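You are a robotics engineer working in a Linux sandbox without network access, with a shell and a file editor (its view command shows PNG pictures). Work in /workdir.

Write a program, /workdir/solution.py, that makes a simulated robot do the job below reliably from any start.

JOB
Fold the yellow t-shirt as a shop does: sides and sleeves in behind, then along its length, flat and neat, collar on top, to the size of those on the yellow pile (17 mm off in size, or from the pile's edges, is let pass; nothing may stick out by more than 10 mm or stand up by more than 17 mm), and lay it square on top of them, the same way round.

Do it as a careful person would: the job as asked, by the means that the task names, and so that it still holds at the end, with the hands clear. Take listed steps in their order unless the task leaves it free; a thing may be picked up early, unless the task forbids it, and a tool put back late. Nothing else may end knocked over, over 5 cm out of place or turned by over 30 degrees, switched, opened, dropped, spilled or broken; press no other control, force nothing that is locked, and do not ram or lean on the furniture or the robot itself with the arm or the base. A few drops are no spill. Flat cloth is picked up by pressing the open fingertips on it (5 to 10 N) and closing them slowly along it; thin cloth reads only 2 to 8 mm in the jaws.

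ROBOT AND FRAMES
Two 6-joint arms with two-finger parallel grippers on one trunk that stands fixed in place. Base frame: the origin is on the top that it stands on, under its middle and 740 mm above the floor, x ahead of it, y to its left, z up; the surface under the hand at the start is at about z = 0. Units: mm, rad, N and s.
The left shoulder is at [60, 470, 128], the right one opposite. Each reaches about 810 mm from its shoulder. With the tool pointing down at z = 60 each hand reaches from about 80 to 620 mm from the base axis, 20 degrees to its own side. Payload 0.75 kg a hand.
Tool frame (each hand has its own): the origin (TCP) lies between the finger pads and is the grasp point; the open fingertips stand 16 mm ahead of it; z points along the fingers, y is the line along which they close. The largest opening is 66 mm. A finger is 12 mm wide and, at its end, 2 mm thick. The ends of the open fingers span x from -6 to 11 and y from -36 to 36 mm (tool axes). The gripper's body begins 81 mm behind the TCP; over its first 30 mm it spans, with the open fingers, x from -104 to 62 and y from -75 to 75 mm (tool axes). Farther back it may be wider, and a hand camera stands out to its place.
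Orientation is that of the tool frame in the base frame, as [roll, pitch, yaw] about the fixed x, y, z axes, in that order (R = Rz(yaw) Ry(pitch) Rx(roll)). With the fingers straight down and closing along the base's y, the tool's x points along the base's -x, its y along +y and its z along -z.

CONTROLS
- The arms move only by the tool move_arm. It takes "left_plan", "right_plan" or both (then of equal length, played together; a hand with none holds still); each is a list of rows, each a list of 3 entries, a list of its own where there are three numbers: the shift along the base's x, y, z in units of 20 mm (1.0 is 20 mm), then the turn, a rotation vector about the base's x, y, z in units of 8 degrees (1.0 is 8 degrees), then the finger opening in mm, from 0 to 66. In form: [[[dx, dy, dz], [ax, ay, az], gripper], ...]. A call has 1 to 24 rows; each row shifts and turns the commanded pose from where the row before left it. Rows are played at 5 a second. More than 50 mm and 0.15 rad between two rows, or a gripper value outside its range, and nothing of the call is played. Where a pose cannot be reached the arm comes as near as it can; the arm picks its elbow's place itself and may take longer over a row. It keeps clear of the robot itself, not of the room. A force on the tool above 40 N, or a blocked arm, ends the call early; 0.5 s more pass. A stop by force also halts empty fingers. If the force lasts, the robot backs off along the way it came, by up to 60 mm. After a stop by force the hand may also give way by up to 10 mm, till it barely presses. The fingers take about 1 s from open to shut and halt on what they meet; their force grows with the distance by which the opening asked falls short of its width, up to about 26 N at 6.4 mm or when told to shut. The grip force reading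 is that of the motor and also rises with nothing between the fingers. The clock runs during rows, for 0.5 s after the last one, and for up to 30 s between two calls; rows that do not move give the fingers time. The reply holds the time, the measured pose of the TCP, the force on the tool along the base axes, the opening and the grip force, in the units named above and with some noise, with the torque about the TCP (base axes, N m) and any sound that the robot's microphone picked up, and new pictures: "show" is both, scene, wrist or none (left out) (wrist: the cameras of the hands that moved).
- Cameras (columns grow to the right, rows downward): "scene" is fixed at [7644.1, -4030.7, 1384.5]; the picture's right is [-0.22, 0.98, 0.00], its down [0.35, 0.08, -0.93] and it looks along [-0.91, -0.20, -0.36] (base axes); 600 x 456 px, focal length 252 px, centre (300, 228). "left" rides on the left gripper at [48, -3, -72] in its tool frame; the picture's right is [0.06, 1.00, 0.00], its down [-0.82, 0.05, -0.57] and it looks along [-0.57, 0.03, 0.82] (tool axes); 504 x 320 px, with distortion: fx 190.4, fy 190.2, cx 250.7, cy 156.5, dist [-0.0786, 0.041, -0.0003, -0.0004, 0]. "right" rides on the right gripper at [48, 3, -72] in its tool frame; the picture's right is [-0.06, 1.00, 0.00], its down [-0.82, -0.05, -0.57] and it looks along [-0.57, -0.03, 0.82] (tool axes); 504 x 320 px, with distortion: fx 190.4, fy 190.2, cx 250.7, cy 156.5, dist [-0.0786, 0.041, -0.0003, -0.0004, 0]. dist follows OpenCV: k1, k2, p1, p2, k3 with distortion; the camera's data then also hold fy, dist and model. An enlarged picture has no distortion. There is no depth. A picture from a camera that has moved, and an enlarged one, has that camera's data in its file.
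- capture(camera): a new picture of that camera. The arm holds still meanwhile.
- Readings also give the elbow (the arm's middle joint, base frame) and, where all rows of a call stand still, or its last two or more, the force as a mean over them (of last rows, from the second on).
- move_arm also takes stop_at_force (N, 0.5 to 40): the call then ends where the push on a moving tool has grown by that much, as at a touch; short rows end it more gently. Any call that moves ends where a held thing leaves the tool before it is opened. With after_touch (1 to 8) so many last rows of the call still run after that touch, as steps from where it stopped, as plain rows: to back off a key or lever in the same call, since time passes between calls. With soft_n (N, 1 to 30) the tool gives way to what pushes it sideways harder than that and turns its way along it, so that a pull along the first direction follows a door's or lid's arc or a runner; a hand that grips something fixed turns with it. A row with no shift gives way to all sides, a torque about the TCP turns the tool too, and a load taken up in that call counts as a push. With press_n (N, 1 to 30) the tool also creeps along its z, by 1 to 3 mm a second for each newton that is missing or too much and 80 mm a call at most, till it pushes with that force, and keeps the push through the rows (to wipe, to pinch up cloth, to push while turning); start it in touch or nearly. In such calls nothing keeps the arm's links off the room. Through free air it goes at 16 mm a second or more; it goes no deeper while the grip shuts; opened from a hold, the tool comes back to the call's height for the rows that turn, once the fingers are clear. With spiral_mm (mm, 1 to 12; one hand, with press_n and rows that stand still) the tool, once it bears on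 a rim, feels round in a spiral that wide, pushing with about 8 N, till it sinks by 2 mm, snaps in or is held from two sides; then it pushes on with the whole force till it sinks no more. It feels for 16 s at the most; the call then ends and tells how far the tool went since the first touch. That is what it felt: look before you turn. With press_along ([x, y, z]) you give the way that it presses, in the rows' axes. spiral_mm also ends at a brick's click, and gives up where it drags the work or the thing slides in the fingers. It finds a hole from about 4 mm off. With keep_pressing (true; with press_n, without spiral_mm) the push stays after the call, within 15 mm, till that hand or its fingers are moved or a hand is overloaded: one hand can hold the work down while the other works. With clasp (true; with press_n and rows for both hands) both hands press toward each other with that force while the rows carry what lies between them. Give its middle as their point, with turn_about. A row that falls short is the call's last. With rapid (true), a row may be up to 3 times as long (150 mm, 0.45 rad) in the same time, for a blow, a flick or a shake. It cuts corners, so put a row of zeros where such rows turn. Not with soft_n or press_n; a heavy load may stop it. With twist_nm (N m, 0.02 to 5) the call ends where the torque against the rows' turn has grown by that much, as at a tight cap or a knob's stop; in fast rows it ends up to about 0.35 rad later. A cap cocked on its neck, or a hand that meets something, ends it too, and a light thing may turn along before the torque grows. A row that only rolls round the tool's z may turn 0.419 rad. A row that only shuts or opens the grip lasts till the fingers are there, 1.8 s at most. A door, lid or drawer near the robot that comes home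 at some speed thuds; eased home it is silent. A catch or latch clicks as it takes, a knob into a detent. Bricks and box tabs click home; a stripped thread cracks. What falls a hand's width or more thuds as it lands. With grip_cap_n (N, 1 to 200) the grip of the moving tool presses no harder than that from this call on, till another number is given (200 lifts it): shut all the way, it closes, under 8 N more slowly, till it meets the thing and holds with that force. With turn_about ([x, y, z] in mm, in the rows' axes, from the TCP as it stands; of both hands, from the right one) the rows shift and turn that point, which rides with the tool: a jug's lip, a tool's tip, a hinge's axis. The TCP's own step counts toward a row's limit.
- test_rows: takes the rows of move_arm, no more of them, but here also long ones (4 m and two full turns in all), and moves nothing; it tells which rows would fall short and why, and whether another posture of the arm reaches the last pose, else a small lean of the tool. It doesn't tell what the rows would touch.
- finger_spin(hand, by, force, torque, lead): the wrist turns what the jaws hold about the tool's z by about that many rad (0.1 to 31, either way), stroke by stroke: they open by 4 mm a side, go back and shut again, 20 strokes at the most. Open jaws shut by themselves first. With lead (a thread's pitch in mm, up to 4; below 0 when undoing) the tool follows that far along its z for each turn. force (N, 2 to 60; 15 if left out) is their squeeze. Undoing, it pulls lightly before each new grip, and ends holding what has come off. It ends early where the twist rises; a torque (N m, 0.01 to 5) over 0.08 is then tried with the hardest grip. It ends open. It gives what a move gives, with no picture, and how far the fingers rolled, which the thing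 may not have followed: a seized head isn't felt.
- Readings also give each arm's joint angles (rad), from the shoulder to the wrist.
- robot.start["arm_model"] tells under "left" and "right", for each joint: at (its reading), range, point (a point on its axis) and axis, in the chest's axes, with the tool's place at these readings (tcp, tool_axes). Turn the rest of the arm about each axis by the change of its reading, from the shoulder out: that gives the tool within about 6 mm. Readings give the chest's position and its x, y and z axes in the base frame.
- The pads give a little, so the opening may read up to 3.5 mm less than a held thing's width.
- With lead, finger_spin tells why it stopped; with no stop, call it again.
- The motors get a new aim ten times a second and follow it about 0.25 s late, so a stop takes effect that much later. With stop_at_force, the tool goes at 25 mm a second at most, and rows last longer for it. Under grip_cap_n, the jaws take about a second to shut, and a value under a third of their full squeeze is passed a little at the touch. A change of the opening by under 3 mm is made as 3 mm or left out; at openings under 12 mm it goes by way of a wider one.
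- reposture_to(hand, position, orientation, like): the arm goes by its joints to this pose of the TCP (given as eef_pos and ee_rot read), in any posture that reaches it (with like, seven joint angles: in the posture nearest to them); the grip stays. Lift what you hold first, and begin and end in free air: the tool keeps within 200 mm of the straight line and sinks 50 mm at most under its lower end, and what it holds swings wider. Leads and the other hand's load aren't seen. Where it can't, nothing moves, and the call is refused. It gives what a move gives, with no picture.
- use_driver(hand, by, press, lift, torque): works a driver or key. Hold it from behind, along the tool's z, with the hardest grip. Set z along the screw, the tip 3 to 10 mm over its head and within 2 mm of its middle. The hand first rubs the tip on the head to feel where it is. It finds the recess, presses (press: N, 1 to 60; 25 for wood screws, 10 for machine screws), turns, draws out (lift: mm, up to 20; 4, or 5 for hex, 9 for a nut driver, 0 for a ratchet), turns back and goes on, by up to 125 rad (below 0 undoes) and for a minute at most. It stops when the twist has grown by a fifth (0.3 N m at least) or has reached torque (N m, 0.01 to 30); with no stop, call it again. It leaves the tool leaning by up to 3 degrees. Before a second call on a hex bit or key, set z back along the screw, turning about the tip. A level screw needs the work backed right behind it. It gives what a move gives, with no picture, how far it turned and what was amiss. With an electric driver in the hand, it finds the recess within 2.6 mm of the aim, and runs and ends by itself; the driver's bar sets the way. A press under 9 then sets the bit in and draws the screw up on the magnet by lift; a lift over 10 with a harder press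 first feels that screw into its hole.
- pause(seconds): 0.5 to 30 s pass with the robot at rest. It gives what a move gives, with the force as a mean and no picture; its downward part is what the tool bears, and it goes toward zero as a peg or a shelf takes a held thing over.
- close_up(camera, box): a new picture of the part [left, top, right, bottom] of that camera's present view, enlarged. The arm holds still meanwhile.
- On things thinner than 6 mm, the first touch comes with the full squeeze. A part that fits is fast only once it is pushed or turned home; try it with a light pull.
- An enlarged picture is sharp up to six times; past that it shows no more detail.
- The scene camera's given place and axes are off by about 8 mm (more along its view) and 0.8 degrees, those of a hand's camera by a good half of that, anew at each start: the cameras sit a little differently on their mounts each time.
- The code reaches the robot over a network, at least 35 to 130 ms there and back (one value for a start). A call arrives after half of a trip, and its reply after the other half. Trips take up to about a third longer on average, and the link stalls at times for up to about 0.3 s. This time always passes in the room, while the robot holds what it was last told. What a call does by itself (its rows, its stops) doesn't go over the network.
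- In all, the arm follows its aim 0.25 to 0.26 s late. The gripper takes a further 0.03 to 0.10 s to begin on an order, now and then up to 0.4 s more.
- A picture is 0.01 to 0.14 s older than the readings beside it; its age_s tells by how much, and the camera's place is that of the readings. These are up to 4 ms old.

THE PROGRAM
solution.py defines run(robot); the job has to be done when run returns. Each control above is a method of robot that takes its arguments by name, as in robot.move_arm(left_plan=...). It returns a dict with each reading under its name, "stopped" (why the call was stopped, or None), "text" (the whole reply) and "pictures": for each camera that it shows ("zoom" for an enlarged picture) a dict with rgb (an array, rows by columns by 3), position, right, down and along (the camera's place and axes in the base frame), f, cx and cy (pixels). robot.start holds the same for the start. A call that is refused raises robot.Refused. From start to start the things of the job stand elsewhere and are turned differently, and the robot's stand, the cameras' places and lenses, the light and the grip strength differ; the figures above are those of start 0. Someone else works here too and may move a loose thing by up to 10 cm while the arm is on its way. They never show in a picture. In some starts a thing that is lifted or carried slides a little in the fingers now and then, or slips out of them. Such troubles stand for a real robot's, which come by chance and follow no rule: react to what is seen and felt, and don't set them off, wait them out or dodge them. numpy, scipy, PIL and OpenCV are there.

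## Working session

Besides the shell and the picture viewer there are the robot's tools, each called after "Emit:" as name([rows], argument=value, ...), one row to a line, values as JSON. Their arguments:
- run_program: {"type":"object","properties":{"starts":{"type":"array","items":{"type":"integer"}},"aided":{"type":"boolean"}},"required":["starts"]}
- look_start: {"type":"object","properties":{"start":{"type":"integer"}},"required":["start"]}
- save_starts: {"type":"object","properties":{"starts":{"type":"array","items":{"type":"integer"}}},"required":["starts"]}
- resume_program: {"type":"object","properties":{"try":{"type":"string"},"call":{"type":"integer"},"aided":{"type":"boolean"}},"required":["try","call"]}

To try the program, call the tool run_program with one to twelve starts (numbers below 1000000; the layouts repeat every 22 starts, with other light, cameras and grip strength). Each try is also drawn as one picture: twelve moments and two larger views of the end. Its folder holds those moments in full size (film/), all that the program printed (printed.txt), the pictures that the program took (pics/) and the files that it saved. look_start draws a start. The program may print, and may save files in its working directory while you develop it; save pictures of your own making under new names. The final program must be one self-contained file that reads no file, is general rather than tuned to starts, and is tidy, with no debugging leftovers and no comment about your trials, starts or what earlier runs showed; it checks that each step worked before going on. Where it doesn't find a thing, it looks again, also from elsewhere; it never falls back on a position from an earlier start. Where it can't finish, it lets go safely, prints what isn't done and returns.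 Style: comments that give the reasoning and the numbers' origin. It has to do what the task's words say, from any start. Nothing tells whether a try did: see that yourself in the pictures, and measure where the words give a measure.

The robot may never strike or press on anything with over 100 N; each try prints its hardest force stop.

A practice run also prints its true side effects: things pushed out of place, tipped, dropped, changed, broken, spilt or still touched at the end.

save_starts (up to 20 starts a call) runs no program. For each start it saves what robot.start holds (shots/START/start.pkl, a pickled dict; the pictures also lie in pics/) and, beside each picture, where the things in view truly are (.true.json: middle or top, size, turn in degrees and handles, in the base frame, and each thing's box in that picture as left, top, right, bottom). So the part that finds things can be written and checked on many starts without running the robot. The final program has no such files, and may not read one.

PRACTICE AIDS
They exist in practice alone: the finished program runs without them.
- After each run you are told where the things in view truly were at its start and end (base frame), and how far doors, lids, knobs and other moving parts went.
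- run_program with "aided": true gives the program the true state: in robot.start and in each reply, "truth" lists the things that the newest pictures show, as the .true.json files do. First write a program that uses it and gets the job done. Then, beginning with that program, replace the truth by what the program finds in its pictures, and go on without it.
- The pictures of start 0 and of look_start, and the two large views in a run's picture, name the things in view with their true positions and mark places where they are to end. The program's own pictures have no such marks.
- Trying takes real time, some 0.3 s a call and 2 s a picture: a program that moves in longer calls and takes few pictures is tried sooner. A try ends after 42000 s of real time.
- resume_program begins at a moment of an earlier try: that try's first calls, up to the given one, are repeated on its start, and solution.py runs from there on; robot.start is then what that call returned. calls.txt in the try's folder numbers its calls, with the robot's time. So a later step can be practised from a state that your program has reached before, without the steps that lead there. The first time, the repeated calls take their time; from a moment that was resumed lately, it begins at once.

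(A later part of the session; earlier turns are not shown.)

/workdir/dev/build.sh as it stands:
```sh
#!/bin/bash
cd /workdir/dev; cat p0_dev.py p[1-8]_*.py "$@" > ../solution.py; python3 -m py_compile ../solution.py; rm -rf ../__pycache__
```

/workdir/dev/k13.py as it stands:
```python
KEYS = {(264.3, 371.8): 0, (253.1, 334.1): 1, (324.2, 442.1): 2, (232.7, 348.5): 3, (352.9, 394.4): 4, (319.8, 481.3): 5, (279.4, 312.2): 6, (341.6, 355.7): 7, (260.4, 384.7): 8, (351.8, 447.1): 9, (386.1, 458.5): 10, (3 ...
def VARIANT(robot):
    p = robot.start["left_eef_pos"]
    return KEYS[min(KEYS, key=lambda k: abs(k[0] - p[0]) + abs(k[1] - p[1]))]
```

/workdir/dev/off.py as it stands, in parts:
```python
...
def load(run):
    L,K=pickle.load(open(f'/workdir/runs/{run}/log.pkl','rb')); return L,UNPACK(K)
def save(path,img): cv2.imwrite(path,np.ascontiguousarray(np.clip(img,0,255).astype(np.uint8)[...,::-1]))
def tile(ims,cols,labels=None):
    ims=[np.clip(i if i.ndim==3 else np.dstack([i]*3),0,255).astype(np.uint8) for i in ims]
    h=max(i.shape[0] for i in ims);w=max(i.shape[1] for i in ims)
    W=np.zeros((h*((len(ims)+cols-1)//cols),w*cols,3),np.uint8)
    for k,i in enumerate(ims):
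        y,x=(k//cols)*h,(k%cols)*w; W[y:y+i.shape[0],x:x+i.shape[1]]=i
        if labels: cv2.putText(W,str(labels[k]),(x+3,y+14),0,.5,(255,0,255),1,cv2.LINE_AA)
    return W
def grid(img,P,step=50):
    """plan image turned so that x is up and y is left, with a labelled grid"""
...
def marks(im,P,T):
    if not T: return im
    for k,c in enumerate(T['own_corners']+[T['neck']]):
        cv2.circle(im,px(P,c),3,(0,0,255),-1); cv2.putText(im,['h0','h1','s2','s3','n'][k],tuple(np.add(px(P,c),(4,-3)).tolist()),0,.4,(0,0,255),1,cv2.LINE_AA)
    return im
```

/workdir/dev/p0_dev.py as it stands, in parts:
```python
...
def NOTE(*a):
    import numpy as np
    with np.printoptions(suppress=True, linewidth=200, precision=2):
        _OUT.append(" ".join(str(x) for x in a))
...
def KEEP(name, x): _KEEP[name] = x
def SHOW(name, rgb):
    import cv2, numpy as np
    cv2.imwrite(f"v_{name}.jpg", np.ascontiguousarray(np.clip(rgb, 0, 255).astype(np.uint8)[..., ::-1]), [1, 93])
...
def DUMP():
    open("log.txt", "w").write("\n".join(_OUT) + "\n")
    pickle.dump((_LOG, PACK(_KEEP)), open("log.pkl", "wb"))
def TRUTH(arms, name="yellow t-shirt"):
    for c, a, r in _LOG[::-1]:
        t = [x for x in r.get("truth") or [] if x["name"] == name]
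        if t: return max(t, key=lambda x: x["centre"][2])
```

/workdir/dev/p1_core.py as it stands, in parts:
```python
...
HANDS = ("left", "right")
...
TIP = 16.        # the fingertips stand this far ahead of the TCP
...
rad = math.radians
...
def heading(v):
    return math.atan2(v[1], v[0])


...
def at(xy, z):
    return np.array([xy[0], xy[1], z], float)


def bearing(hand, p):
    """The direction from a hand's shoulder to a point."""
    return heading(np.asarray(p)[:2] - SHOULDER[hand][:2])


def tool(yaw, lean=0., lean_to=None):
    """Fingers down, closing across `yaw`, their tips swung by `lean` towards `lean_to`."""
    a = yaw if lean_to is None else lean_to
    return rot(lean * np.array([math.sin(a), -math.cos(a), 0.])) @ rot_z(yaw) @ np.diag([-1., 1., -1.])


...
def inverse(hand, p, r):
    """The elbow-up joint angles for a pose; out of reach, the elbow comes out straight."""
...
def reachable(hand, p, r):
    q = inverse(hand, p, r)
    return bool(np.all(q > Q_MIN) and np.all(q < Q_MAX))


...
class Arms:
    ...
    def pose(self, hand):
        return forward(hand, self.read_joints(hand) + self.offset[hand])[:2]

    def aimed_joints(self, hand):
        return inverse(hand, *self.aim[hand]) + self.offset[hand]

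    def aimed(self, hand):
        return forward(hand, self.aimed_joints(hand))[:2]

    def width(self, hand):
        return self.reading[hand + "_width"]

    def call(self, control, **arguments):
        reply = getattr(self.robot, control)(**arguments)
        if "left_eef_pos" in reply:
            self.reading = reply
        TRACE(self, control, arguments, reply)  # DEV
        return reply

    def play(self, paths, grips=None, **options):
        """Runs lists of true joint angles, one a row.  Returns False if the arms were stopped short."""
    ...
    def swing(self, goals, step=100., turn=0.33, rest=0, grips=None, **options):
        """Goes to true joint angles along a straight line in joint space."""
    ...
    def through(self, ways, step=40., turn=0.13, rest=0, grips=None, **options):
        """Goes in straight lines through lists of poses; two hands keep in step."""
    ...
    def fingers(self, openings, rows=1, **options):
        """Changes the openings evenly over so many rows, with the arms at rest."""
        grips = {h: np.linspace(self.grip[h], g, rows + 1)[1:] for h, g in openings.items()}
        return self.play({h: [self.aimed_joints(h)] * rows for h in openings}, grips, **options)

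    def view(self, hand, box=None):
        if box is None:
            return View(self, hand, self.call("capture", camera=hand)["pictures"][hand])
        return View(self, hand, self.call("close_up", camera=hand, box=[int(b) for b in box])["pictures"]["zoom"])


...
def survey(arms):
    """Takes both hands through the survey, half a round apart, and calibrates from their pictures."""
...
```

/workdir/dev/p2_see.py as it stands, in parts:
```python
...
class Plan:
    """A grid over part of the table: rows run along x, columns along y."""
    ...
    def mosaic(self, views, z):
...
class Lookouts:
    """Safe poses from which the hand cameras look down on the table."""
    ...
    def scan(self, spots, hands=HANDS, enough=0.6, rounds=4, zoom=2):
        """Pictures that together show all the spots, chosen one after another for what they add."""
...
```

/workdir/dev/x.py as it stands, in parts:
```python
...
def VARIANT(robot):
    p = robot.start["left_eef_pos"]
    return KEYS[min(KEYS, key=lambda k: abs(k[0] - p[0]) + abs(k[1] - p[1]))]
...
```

```bash
cd /workdir/dev; cat > lib1.py <<'EOF'
def reach_tool(h, p, yaw=None, lean0=0):
    yaw = bearing(h, p) if yaw is None else yaw
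    for lean in range(lean0, 100, 3):
        r = tool(yaw, rad(lean), bearing(h, p))
        if reachable(h, tips(p, r), r): return r
    NOTE("UNREACH", h, p); return r
def tips(p, r): return np.asarray(p, float) - TIP * r[:, 2]
def tip_of(A, h):
    p, r = A.pose(h); return p + TIP * r[:, 2]
def pinch(A, spots, opening, force, depth=0, rows=6, still=3, pics=False):
    """spots: hand -> (xy, yaw)"""
    R = {h: reach_tool(h, at(xy, 100), yaw) for h, (xy, yaw) in spots.items()}
    A.swing({h: inverse(h, tips(at(spots[h][0], 110), R[h]), R[h]) for h in spots}, grips={h: opening for h in spots})
    A.through({h: [(tips(at(spots[h][0], 62), R[h]), R[h])] for h in spots}, step=25)
    fix = {h: np.asarray(spots[h][0]) - tip_of(A, h)[:2] for h in spots}
    if pics: KEEP("pre", [A.view(h) for h in spots])
    A.through({h: [(tips(at(spots[h][0] + fix[h], depth), R[h]), R[h])] for h in spots}, step=25)
    if force:
        g = np.r_[[opening] * still, np.linspace(opening, 0, rows + 1)[1:]]
        A.play({h: [A.aimed_joints(h)] * len(g) for h in spots}, {h: g for h in spots}, press_n=force, press_along=[0, 0, -1])
    else:
        A.fingers({h: 0 for h in spots}, rows)
    NOTE("pinched", {h: (tip_of(A, h).round(1), A.width(h)) for h in spots})
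    if pics: KEEP("shut", [A.view(h) for h in spots])
def snap(A, name, hands=HANDS):
    KEEP(name, [A.view(h) for h in hands])
    r = A.call("capture", camera="scene")
    if "head pan, tilt" in A.robot.start: SHOW(name, r["pictures"]["scene"]["rgb"])
    t = TRUTH(A); KEEP(name + "_T", t)
    if t: NOTE(name, t["lies_open"], t["top_z"], t["own_corners"], t["neck"])
def release(A, held, up=110, opening=40):
    A.fingers({h: opening for h in held}, 2)
    ways = {}
    for h in held:
        p = A.aimed(h)[0] + TIP * A.aimed(h)[1][:, 2] + [0, 0, up]
        r = A.aimed(h)[1]
        if not reachable(h, tips(p, r), r): r = reach_tool(h, p, heading(-r[:2, 0]))
        ways[h] = [(tips(p, r), r)]
    A.through(ways)
def go(A, *ws, **k):
    """each w: hand -> (tip point, yaw, lean0)"""
    ways = {}
    for h in ws[0]:
        ways[h] = []
        for w in ws:
            r = reach_tool(h, w[h][0], w[h][1], w[h][2] if len(w[h]) > 2 else 0)
            ways[h].append((tips(w[h][0], r), r))
    return A.through(ways, **k)
EOF
cat > e5.py <<'EOF'
def run(robot):
    A = Arms(robot); v = VARIANT(robot)
    try:
        NOTE(v, survey(A)); L = Lookouts(A)
        cuff = ((108, 108), rad(-70)); far = ((290, 58), rad(80))
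        op, f, dep, shake, way = [(35, 7, 2, 0, 1), (35, 7, 2, 1, 1), (50, 7, 2, 1, -1), (50, 0, -7, 0, -1), (35, 0, -7, 1, 1), (66, 7, 2, 0, 1),
                                  (35, 7, 2, 2, 1), (35, 7, 2, 2, -1), (35, 0, -3, 0, -1), (24, 7, 2, 1, 1), (35, 0, -12, 2, 1), (35, 5, 2, 0, -1)][v]
        pinch(A, {"left": cuff, "right": far}, op, f, dep, pics=True)
        def two(x, z, w, yc=100, lean=0):
            return {"left": ([x, yc + w / 2, z], rad(-90), lean), "right": ([x, yc - w / 2, z], rad(90), lean)}
        A.through({h: [(A.aimed(h)[0] + [0, 0, 50], A.aimed(h)[1])] for h in HANDS})
        if min(A.width(h) for h in HANDS) < .5:
            snap(A, "miss"); return
        go(A, two(280, 300, 240), two(300, 490, 280, lean=45), step=45)
        for w in (310, 330, 350, 370):
            go(A, two(300, 490, w, lean=45), step=10)
        snap(A, "hang")
        W = 350
        if shake == 1:
            go(A, *[two(x, 490, W, lean=45) for x in (380, 220, 380, 220, 300)], step=140, turn=.4, rest=3)
        if shake == 2:
            go(A, *[two(300, z, w, lean=45) for z, w in ((380, 280), (500, W), (380, 280), (500, W))], step=140, turn=.4, rest=3)
        if shake: snap(A, "shaken")
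        if way > 0: go(A, two(170, 450, W, 140, 25), two(190, 330, W, 160), two(380, 110, W, 160), two(540, 20, W, 160), step=45)
        else: go(A, two(500, 450, W, 160, 45), two(480, 330, W, 160), two(290, 110, W, 160), two(140, 20, W, 160), step=45)
        release(A, HANDS)
        snap(A, "laid", [])
        KEEP("scan", L.scan(np.mgrid[100:581:40, -100:421:40].reshape(2, -1).T, rounds=3, enough=.6))
    finally:
        DUMP()
EOF
cat k13.py lib1.py e5.py > x.py; python3 fake.py x.py 13; ./build.sh x.py
```

```text
FAKE arms [array([151., 136., 130.]), array([286.88,  37.18, 129.9 ])] call 46
FAKE arms [array([172.5, 150. , 161. ]), array([285.49,  27.15, 160.86])] call 46
FAKE arms [array([194., 164., 192.]), array([284.1 ,  17.12, 191.81])] call 46
FAKE arms [array([215.5, 178. , 223. ]), array([282.71,   7.09, 222.77])] call 46
FAKE arms [array([237., 192., 254.]), array([281.32,  -2.93, 253.73])] call 46
sim time 46.79999999999999
```

```bash
cd /workdir/dev; sed -i 's/r = tool(yaw, rad(lean), bearing(h, p))/r = tool(yaw, rad(lean))/' lib1.py
python3 - <<'EOF'
import re
s=open('/workdir/dev/lib1.py').read()
s=s.replace("def pinch(A, spots, opening, force, depth=0, rows=6, still=3, pics=False):","def pinch(A, spots, opening, force, depth=0, rows=6, still=3, pics=False, lean=0):").replace("reach_tool(h, at(xy, 100), yaw) for","reach_tool(h, at(xy, 100), yaw, lean) for")
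open('/workdir/dev/lib1.py','w').write(s)
s=open('/workdir/dev/e5.py').read()
s=s.replace("dep, pics=True)","dep, pics=True, lean=12)").replace("two(280, 300, 240), two","two(260, 250, 240, lean=25), two")
open('/workdir/dev/e5.py','w').write(s)
EOF
cat k13.py lib1.py e5.py > x.py; python3 fake.py x.py 35; python3 fake.py x.py 57; ./build.sh x.py
```

```text
sim time 48.99999999999999
sim time 51.39999999999999
```

Emit:
run_program(starts=[13,35,57,79,101,123,145,167,189,211,233,255], aided=true)

```text
start 13: the program ran to its end; ended at 70 s after 69 calls; force stops 0; side effects: none; picture: runs/011_start13/film.png
truly, at the start (base frame, mm): yellow t-shirt middle [195.0, 89.0, 24.0], its own corners (two of the hem, then the upper outer ends) [[177.0, 113.0, 1.0], [174.0, 88.0, 1.0], [235.0, 52.0, 1.0], [114.0, 73.0, 7.0]], the middle of its top edge [251.0, 112.0, 10.0], 24% lying open; tape roll middle [531.0, -497.0, 24.0], turned -90.0 degrees; folded yellow t-shirt middle [229.0, -265.0, 52.0], turned -118.0 degrees; folded yellow t-shirt middle [225.0, -260.0, 31.0], turned -117.0 degrees; folded yellow t-shirt middle [228.0, -268.0, 10.0], turned -120.0 degrees; forme leaflet middle [552.0, -788.0, 133.0], turned 0.0 degrees; card box middle [761.0, -476.0, 18.0], turned 98.0 degrees
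truly, at the end (base frame, mm): yellow t-shirt middle [448.0, 150.0, 9.0], its own corners (two of the hem, then the upper outer ends) [[359.0, 271.0, 2.0], [227.0, 86.0, 2.0], [474.0, 17.0, 1.0], [495.0, 317.0, 14.0]], the middle of its top edge [504.0, 89.0, 2.0], 64% lying open; folded yellow t-shirt middle [229.0, -265.0, 52.0], turned -118.0 degrees; folded yellow t-shirt middle [225.0, -260.0, 31.0], turned -117.0 degrees; folded yellow t-shirt middle [228.0, -268.0, 10.0], turned -120.0 degrees

start 35: the program ran to its end; ended at 71 s after 73 calls; force stops 0; side effects: none; picture: runs/011_start35/film.png
truly, at the start (base frame, mm): yellow t-shirt middle [195.0, 89.0, 24.0], its own corners (two of the hem, then the upper outer ends) [[177.0, 113.0, 1.0], [174.0, 88.0, 1.0], [235.0, 52.0, 1.0], [114.0, 73.0, 7.0]], the middle of its top edge [251.0, 112.0, 10.0], 24% lying open; tape roll middle [531.0, -497.0, 24.0], turned -90.0 degrees; folded yellow t-shirt middle [229.0, -265.0, 52.0], turned -118.0 degrees; folded yellow t-shirt middle [225.0, -260.0, 31.0], turned -117.0 degrees; folded yellow t-shirt middle [228.0, -268.0, 10.0], turned -120.0 degrees; forme leaflet middle [552.0, -788.0, 133.0], turned 0.0 degrees; card box middle [761.0, -476.0, 18.0], turned 98.0 degrees
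truly, at the end (base frame, mm): yellow t-shirt middle [442.0, 142.0, 8.0], its own corners (two of the hem, then the upper outer ends) [[358.0, 301.0, 2.0], [205.0, 60.0, 3.0], [470.0, 2.0, 1.0], [505.0, 320.0, 10.0]], the middle of its top edge [476.0, 88.0, 2.0], 66% lying open; folded yellow t-shirt middle [229.0, -265.0, 52.0], turned -118.0 degrees; folded yellow t-shirt middle [225.0, -260.0, 31.0], turned -117.0 degrees

start 57: the program ran to its end; ended at 79 s after 76 calls; force stops 0; side effects: none; picture: runs/011_start57/film.png
truly, at the start (base frame, mm): yellow t-shirt middle [195.0, 89.0, 24.0], its own corners (two of the hem, then the upper outer ends) [[177.0, 113.0, 1.0], [174.0, 88.0, 1.0], [235.0, 52.0, 1.0], [114.0, 73.0, 7.0]], the middle of its top edge [251.0, 112.0, 10.0], 24% lying open; tape roll middle [531.0, -497.0, 24.0], turned -90.0 degrees; folded yellow t-shirt middle [229.0, -265.0, 52.0], turned -118.0 degrees; folded yellow t-shirt middle [225.0, -260.0, 31.0], turned -117.0 degrees; folded yellow t-shirt middle [228.0, -268.0, 10.0], turned -120.0 degrees; forme leaflet middle [552.0, -788.0, 133.0], turned 0.0 degrees; card box middle [761.0, -476.0, 18.0], turned 98.0 degrees
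truly, at the end (base frame, mm): yellow t-shirt middle [222.0, 161.0, 8.0], its own corners (two of the hem, then the upper outer ends) [[372.0, 345.0, 2.0], [413.0, 66.0, 2.0], [211.0, -47.0, 19.0], [121.0, 340.0, 1.0]], the middle of its top edge [217.0, 128.0, 6.0], 65% lying open

start 79: the program ran to its end; ended at 73 s after 72 calls; force stops 0; side effects: none; picture: runs/011_start79/film.png
truly, at the start (base frame, mm): yellow t-shirt middle [195.0, 89.0, 24.0], its own corners (two of the hem, then the upper outer ends) [[177.0, 113.0, 1.0], [174.0, 88.0, 1.0], [235.0, 52.0, 1.0], [114.0, 73.0, 7.0]], the middle of its top edge [251.0, 112.0, 10.0], 24% lying open; tape roll middle [531.0, -497.0, 24.0], turned -90.0 degrees; folded yellow t-shirt middle [229.0, -265.0, 52.0], turned -118.0 degrees; folded yellow t-shirt middle [225.0, -260.0, 31.0], turned -117.0 degrees; folded yellow t-shirt middle [228.0, -268.0, 10.0], turned -120.0 degrees; forme leaflet middle [552.0, -788.0, 133.0], turned 0.0 degrees; card box middle [761.0, -476.0, 18.0], turned 98.0 degrees
truly, at the end (base frame, mm): yellow t-shirt middle [218.0, 186.0, 8.0], its own corners (two of the hem, then the upper outer ends) [[385.0, 290.0, 17.0], [406.0, 76.0, 2.0], [178.0, -10.0, 14.0], [132.0, 352.0, 1.0]], the middle of its top edge [219.0, 155.0, 6.0], 59% lying open

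start 101: the program ran to its end; ended at 71 s after 74 calls; force stops 0; side effects: none; picture: runs/011_start101/film.png
truly, at the start (base frame, mm): yellow t-shirt middle [195.0, 89.0, 24.0], its own corners (two of the hem, then the upper outer ends) [[177.0, 113.0, 1.0], [174.0, 88.0, 1.0], [235.0, 52.0, 1.0], [114.0, 73.0, 7.0]], the middle of its top edge [251.0, 112.0, 10.0], 24% lying open; tape roll middle [531.0, -497.0, 24.0], turned -90.0 degrees; folded yellow t-shirt middle [229.0, -265.0, 52.0], turned -118.0 degrees; folded yellow t-shirt middle [225.0, -260.0, 31.0], turned -117.0 degrees; folded yellow t-shirt middle [228.0, -268.0, 10.0], turned -120.0 degrees; forme leaflet middle [552.0, -788.0, 133.0], turned 0.0 degrees; card box middle [761.0, -476.0, 18.0], turned 98.0 degrees
truly, at the end (base frame, mm): yellow t-shirt middle [441.0, 154.0, 8.0], its own corners (two of the hem, then the upper outer ends) [[322.0, 342.0, 2.0], [226.0, 76.0, 2.0], [481.0, 13.0, 1.0], [492.0, 321.0, 11.0]], the middle of its top edge [520.0, 99.0, 2.0], 70% lying open; folded yellow t-shirt middle [229.0, -265.0, 52.0], turned -118.0 degrees; folded yellow t-shirt middle [225.0, -260.0, 31.0], turned -117.0 degrees; folded yellow t-shirt middle [228.0, -268.0, 10.0], turned -120.0 degrees

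start 123: the program ran to its end; ended at 68 s after 69 calls; force stops 0; side effects: none; picture: runs/011_start123/film.png
truly, at the start (base frame, mm): yellow t-shirt middle [195.0, 89.0, 24.0], its own corners (two of the hem, then the upper outer ends) [[177.0, 113.0, 1.0], [174.0, 88.0, 1.0], [235.0, 52.0, 1.0], [114.0, 73.0, 7.0]], the middle of its top edge [251.0, 112.0, 10.0], 24% lying open; tape roll middle [531.0, -497.0, 24.0], turned -90.0 degrees; folded yellow t-shirt middle [229.0, -265.0, 52.0], turned -118.0 degrees; folded yellow t-shirt middle [225.0, -260.0, 31.0], turned -117.0 degrees; folded yellow t-shirt middle [228.0, -268.0, 10.0], turned -120.0 degrees; forme leaflet middle [552.0, -788.0, 133.0], turned 0.0 degrees; card box middle [761.0, -476.0, 18.0], turned 98.0 degrees
truly, at the end (base frame, mm): yellow t-shirt middle [324.0, 345.0, 17.0], its own corners (two of the hem, then the upper outer ends) [[325.0, 407.0, 2.0], [203.0, 387.0, 1.0], [198.0, 288.0, 1.0], [545.0, 299.0, 13.0]], the middle of its top edge [330.0, 293.0, 2.0], 35% lying open; folded yellow t-shirt middle [229.0, -265.0, 52.0], turned -118.0 degrees; folded yellow t-shirt middle [225.0, -260.0, 31.0], turned -117.0 degrees; folded yellow t-shirt middle [228.0, -268.0, 10.0], turned -120.0 degrees

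start 145: the program ran to its end; ended at 71 s after 73 calls; force stops 0; side effects: none; picture: runs/011_start145/film.png
truly, at the start (base frame, mm): yellow t-shirt middle [195.0, 89.0, 24.0], its own corners (two of the hem, then the upper outer ends) [[177.0, 113.0, 1.0], [174.0, 88.0, 1.0], [235.0, 52.0, 1.0], [114.0, 73.0, 7.0]], the middle of its top edge [251.0, 112.0, 10.0], 24% lying open; tape roll middle [531.0, -497.0, 24.0], turned -90.0 degrees; folded yellow t-shirt middle [229.0, -265.0, 52.0], turned -118.0 degrees; folded yellow t-shirt middle [225.0, -260.0, 31.0], turned -117.0 degrees; folded yellow t-shirt middle [228.0, -268.0, 10.0], turned -120.0 degrees; forme leaflet middle [552.0, -788.0, 133.0], turned 0.0 degrees; card box middle [761.0, -476.0, 18.0], turned 98.0 degrees
truly, at the end (base frame, mm): yellow t-shirt middle [442.0, 147.0, 8.0], its own corners (two of the hem, then the upper outer ends) [[371.0, 276.0, 2.0], [220.0, 90.0, 2.0], [469.0, 10.0, 1.0], [504.0, 320.0, 8.0]], the middle of its top edge [489.0, 87.0, 2.0], 63% lying open; folded yellow t-shirt middle [229.0, -265.0, 52.0], turned -118.0 degrees; folded yellow t-shirt middle [225.0, -260.0, 31.0], turned -117.0 degrees; folded yellow t-shirt middle [228.0, -268.0, 10.0], turned -120.0 degrees

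start 167: the program ran to its end; ended at 66 s after 76 calls; force stops 0; side effects: none; picture: runs/011_start167/film.png
truly, at the start (base frame, mm): yellow t-shirt middle [195.0, 89.0, 24.0], its own corners (two of the hem, then the upper outer ends) [[177.0, 113.0, 1.0], [174.0, 88.0, 1.0], [235.0, 52.0, 1.0], [114.0, 73.0, 7.0]], the middle of its top edge [251.0, 112.0, 10.0], 24% lying open; tape roll middle [531.0, -497.0, 24.0], turned -90.0 degrees; folded yellow t-shirt middle [229.0, -265.0, 52.0], turned -118.0 degrees; folded yellow t-shirt middle [225.0, -260.0, 31.0], turned -117.0 degrees; folded yellow t-shirt middle [228.0, -268.0, 10.0], turned -120.0 degrees; forme leaflet middle [552.0, -788.0, 133.0], turned 0.0 degrees; card box middle [761.0, -476.0, 18.0], turned 98.0 degrees
truly, at the end (base frame, mm): yellow t-shirt middle [222.0, 162.0, 8.0], its own corners (two of the hem, then the upper outer ends) [[379.0, 357.0, 2.0], [425.0, 76.0, 2.0], [197.0, -7.0, 17.0], [119.0, 317.0, 1.0]], the middle of its top edge [202.0, 124.0, 6.0], 67% lying open; folded yellow t-shirt middle [229.0, -265.0, 52.0], turned -118.0 degrees

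start 189: the program ran to its end; ended at 70 s after 73 calls; force stops 0; side effects: none; picture: runs/011_start189/film.png
truly, at the start (base frame, mm): yellow t-shirt middle [195.0, 89.0, 24.0], its own corners (two of the hem, then the upper outer ends) [[177.0, 113.0, 1.0], [174.0, 88.0, 1.0], [235.0, 52.0, 1.0], [114.0, 73.0, 7.0]], the middle of its top edge [251.0, 112.0, 10.0], 24% lying open; tape roll middle [531.0, -497.0, 24.0], turned -90.0 degrees; folded yellow t-shirt middle [229.0, -265.0, 52.0], turned -118.0 degrees; folded yellow t-shirt middle [225.0, -260.0, 31.0], turned -117.0 degrees; folded yellow t-shirt middle [228.0, -268.0, 10.0], turned -120.0 degrees; forme leaflet middle [552.0, -788.0, 133.0], turned 0.0 degrees; card box middle [761.0, -476.0, 18.0], turned 98.0 degrees
truly, at the end (base frame, mm): yellow t-shirt middle [341.0, 374.0, 18.0], its own corners (two of the hem, then the upper outer ends) [[422.0, 403.0, 49.0], [395.0, 445.0, 2.0], [470.0, 403.0, 1.0], [109.0, 312.0, 1.0]], the middle of its top edge [361.0, 307.0, 2.0], 35% lying open

start 211: the program ran to its end; ended at 70 s after 73 calls; force stops 0; side effects: none; picture: runs/011_start211/film.png
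truly, at the start (base frame, mm): yellow t-shirt middle [195.0, 89.0, 24.0], its own corners (two of the hem, then the upper outer ends) [[177.0, 113.0, 1.0], [174.0, 88.0, 1.0], [235.0, 52.0, 1.0], [114.0, 73.0, 7.0]], the middle of its top edge [251.0, 112.0, 10.0], 24% lying open; tape roll middle [531.0, -497.0, 24.0], turned -90.0 degrees; folded yellow t-shirt middle [229.0, -265.0, 52.0], turned -118.0 degrees; folded yellow t-shirt middle [225.0, -260.0, 31.0], turned -117.0 degrees; folded yellow t-shirt middle [228.0, -268.0, 10.0], turned -120.0 degrees; forme leaflet middle [552.0, -788.0, 133.0], turned 0.0 degrees; card box middle [761.0, -476.0, 18.0], turned 98.0 degrees
truly, at the end (base frame, mm): yellow t-shirt middle [430.0, 173.0, 8.0], its own corners (two of the hem, then the upper outer ends) [[270.0, 361.0, 5.0], [219.0, 80.0, 5.0], [439.0, -14.0, 10.0], [497.0, 352.0, 7.0]], the middle of its top edge [479.0, 115.0, 2.0], 70% lying open; folded yellow t-shirt middle [229.0, -265.0, 52.0], turned -118.0 degrees; folded yellow t-shirt middle [225.0, -260.0, 31.0], turned -117.0 degrees; folded yellow t-shirt middle [228.0, -268.0, 10.0], turned -120.0 degrees

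start 233: the program ran to its end; ended at 68 s after 74 calls; force stops 0; side effects: none; picture: runs/011_start233/film.png
truly, at the start (base frame, mm): tape roll middle [531.0, -497.0, 24.0], turned -90.0 degrees; folded yellow t-shirt middle [229.0, -265.0, 52.0], turned -118.0 degrees; folded yellow t-shirt middle [225.0, -260.0, 31.0], turned -117.0 degrees; folded yellow t-shirt middle [228.0, -268.0, 10.0], turned -120.0 degrees; forme leaflet middle [552.0, -788.0, 133.0], turned 0.0 degrees; card box middle [761.0, -476.0, 18.0], turned 98.0 degrees
truly, at the end (base frame, mm): yellow t-shirt middle [444.0, 154.0, 9.0], its own corners (two of the hem, then the upper outer ends) [[323.0, 293.0, 6.0], [217.0, 80.0, 8.0], [489.0, 29.0, 1.0], [505.0, 311.0, 14.0]], the middle of its top edge [506.0, 97.0, 2.0], 64% lying open; folded yellow t-shirt middle [229.0, -265.0, 52.0], turned -118.0 degrees; folded yellow t-shirt middle [225.0, -260.0, 31.0], turned -117.0 degrees

start 255: the program ran to its end; ended at 70 s after 72 calls; force stops 0; side effects: none; picture: runs/011_start255/film.png
truly, at the start (base frame, mm): yellow t-shirt middle [195.0, 89.0, 24.0], its own corners (two of the hem, then the upper outer ends) [[177.0, 113.0, 1.0], [174.0, 88.0, 1.0], [235.0, 52.0, 1.0], [114.0, 73.0, 7.0]], the middle of its top edge [251.0, 112.0, 10.0], 24% lying open; tape roll middle [531.0, -497.0, 24.0], turned -90.0 degrees; folded yellow t-shirt middle [229.0, -265.0, 52.0], turned -118.0 degrees; folded yellow t-shirt middle [225.0, -260.0, 31.0], turned -117.0 degrees; folded yellow t-shirt middle [228.0, -268.0, 10.0], turned -120.0 degrees; forme leaflet middle [552.0, -788.0, 133.0], turned 0.0 degrees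; card box middle [761.0, -476.0, 18.0], turned 98.0 degrees
truly, at the end (base frame, mm): yellow t-shirt middle [218.0, 136.0, 8.0], its own corners (two of the hem, then the upper outer ends) [[366.0, 235.0, 16.0], [436.0, 76.0, 4.0], [202.0, -12.0, 21.0], [104.0, 258.0, 1.0]], the middle of its top edge [221.0, 84.0, 6.0], 59% lying open
```

```bash
cd /workdir/dev; cat > t4.py <<'EOF'
from off import *
R=sys.argv[1]; key=sys.argv[2] if len(sys.argv)>2 else 'scan'
ims=[];S=(13,35,57,79,101,123,145,167,189,211,233,255)
for s in S:
    L,K=load(f'{R}_start{s}')
    if key not in K: continue
    P=Plan((340,170),np.array([280,290]),1.5)
    m,ok=P.mosaic(K[key],3)
    ims.append(marks(grid(m,P,100),P,K.get('laid_T')))
save('/tmp/a.png',tile(ims,4,S))
EOF
python3 t4.py 011; for s in 13 35 57 79 101 123 145 167 189 211 233 255; do echo $s $(grep -E "^pinched" ../runs/011_start$s/log.txt | sed 's/array//g') $(tail -1 ../runs/011_start$s/log.txt | cut -c1-30); done; sed -n '/^#37/,$p' ../runs/011_start13/log.txt | cut -c1-220
```

```text
13 pinched {'left': (([106.6, 105.8, 4.7]), 5.9), 'right': (([286.3, 61.3, 5.1]), 4.3)} #63 t=69.3 wall=1138 rapid |l
35 pinched {'left': (([108.1, 103.7, 4.8]), 4.7), 'right': (([286.4, 62.2, 5.8]), 4.2)} #67 t=70.2 wall=1234 rapid |l
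57 pinched {'left': (([108.8, 106.6, 4.7]), 7.2), 'right': (([284.4, 63.3, 5.3]), 8.1)} #74 t=79.0 wall=1313 rapid |l
79 pinched {'left': (([113.2, 101.7, 4.2]), 7.6), 'right': (([282.4, 67.7, 5.8]), 8.0)} #70 t=72.1 wall=1253 rapid |l
101 pinched {'left': (([109. , 99.7, 4.7]), 3.4), 'right': (([288.7, 62.8, 3.9]), 4.2)} #68 t=70.6 wall=1079 rapid |l
123 pinched {'left': (([112.2, 105.9, 5.1]), 4.1), 'right': (([285. , 62.1, 6.7]), 8.1)} #64 t=67.1 wall=1019 rapid |l
145 pinched {'left': (([107.9, 105.3, 5.3]), 3.2), 'right': (([287.3, 61.8, 4.7]), 3.7)} #67 t=70.5 wall=1093 rapid |l
167 pinched {'left': (([107. , 102.5, 4.6]), 5.9), 'right': (([287.7, 64.4, 4.7]), 5.9)} #74 t=66.1 wall=1001 rapid |l
189 pinched {'left': (([108.1, 104.3, 5.4]), 6.4), 'right': (([285.1, 60.5, 4.6]), 5.9)} #71 t=70.0 wall=1089 rapid |l
211 pinched {'left': (([108.1, 104.6, 5.1]), 3.3), 'right': (([289.5, 60. , 3.6]), 2.0)} #67 t=69.5 wall=1110 rapid |l
233 pinched {'left': (([109.2, 98.9, 5.1]), 6.0), 'right': (([285.3, 66.9, 6.2]), 6.2)} #67 t=66.9 wall=1109 rapid |l
255 pinched {'left': (([110.3, 104.9, 4.8]), 3.5), 'right': (([289.9, 60.3, 4.8]), 4.0)} #70 t=70.2 wall=1103 rapid |l
#37 t=37.7 wall=127 rapid |l n=5 [109.8 111.  125.7] w=35.0 F=[1.4, -1.0, 5.3] |r n=5 [289.5  54.9 124.7] w=35.0 F=[-8.9, -20.6, -5.5]
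#38 t=38.7 wall=129  |l n=2 [108.1 111.7  79.4] w=35.0 F=[0.8, -1.0, 5.6] |r n=2 [289.8  54.2  79.8] w=35.0 F=[-0.2, 2.3, 6.0]
#41 t=40.0 wall=159  |l n=3 [106.  112.5  22.3] w=35.0 F=[1.4, -1.3, 5.5] |r n=3 [289.1  54.   22.2] w=35.1 F=[1.5, 4.0, 7.9]
#42 t=47.8 wall=522 press_n,press_along |l n=9 [105.5 109.3  20.3] w=5.9 F=[0.0, -0.3, 11.6] |r n=9 [285.7  57.6  20.7] w=4.3 F=[1.8, 6.3, 12.5]
pinched {'left': (array([106.6, 105.8,   4.7]), 5.9), 'right': (array([286.3,  61.3,   5.1]), 4.3)}
#45 t=49.4 wall=596  |l n=2 [105.2 118.5  51.6] w=3.2 F=[0.1, 0.0, -8.9] |r n=2 [283.2  48.7  33.4] w=4.2 F=[-0.4, 0.6, -9.0]
#46 t=52.8 wall=729  |l n=13 [304.7 252.7 499. ] w=3.2 F=[-10.0, 0.5, -17.5] |r n=13 [300.5 -53.7 494.8] w=4.2 F=[-4.6, -3.6, -5.8]
#47 t=53.8 wall=755  |l n=2 [310.6 263.5 493.4] w=3.2 F=[10.5, -6.9, 13.3] |r n=2 [299.9 -66.5 494.1] w=4.2 F=[-7.5, -5.9, -11.9]
#48 t=54.6 wall=783  |l n=1 [310.9 273.4 492.8] w=3.2 F=[11.2, -5.8, 13.1] |r n=1 [308.8 -68.  480.3] w=4.2 F=[15.4, 16.5, 21.0]
#49 t=55.4 wall=806  |l n=1 [309.4 281.6 493.5] w=3.2 F=[12.2, -7.5, 13.4] |r n=1 [298.9 -83.7 495.1] w=4.2 F=[-12.1, -9.5, -21.0]
#50 t=56.2 wall=833  |l n=1 [308.2 291.  494. ] w=3.2 F=[10.8, -9.6, 13.2] |r n=1 [306.5 -83.9 481.7] w=4.2 F=[13.7, 20.0, 19.2]
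hang 0.16 501.0 [[349.0, 199.0, 248.0], [277.0, 57.0, 161.0], [320.0, -25.0, 431.0], [280.0, 282.0, 487.0]] [344.0, 52.0, 437.0]
#54 t=61.1 wall=1023  |l n=20 [538.6 328.3  29.5] w=3.2 F=[-16.7, 0.1, -0.4] |r n=20 [532.4 -19.7  26. ] w=4.2 F=[-24.2, -14.0, 1.9]
#55 t=63.8 wall=1102  |l n=2 [537.  324.6  28.6] w=40.2 F=[6.0, -2.7, -0.3] |r n=2 [538.5 -25.6  23.1] w=40.0 F=[-19.3, -14.0, 1.6]
#56 t=65.0 wall=1125  |l n=3 [540.6 335.5 117.8] w=40.2 F=[0.5, -0.5, -6.7] |r n=3 [539.3 -26.9 100.9] w=40.0 F=[4.1, 4.4, -7.5]
laid 0.64 30.0 [[359.0, 271.0, 2.0], [227.0, 86.0, 2.0], [474.0, 17.0, 1.0], [495.0, 317.0, 14.0]] [504.0, 89.0, 2.0]
#58 t=67.1 wall=1132 rapid |l n=7 [313.4 308.8 414.8] w=40.2 F=[2.6, 0.8, -7.1] |r n=7 [ 203.2 -127.9  429.3] w=40.0 F=[5.3, 14.4, 15.8]
#63 t=69.3 wall=1138 rapid |l n=6 [325.1 450.3 332. ] w=40.2 F=[9.7, -1.7, 8.9] |r n=6 [ 352.2 -130.7  341.9] w=40.0 F=[-16.0, -14.4, -17.3]
```

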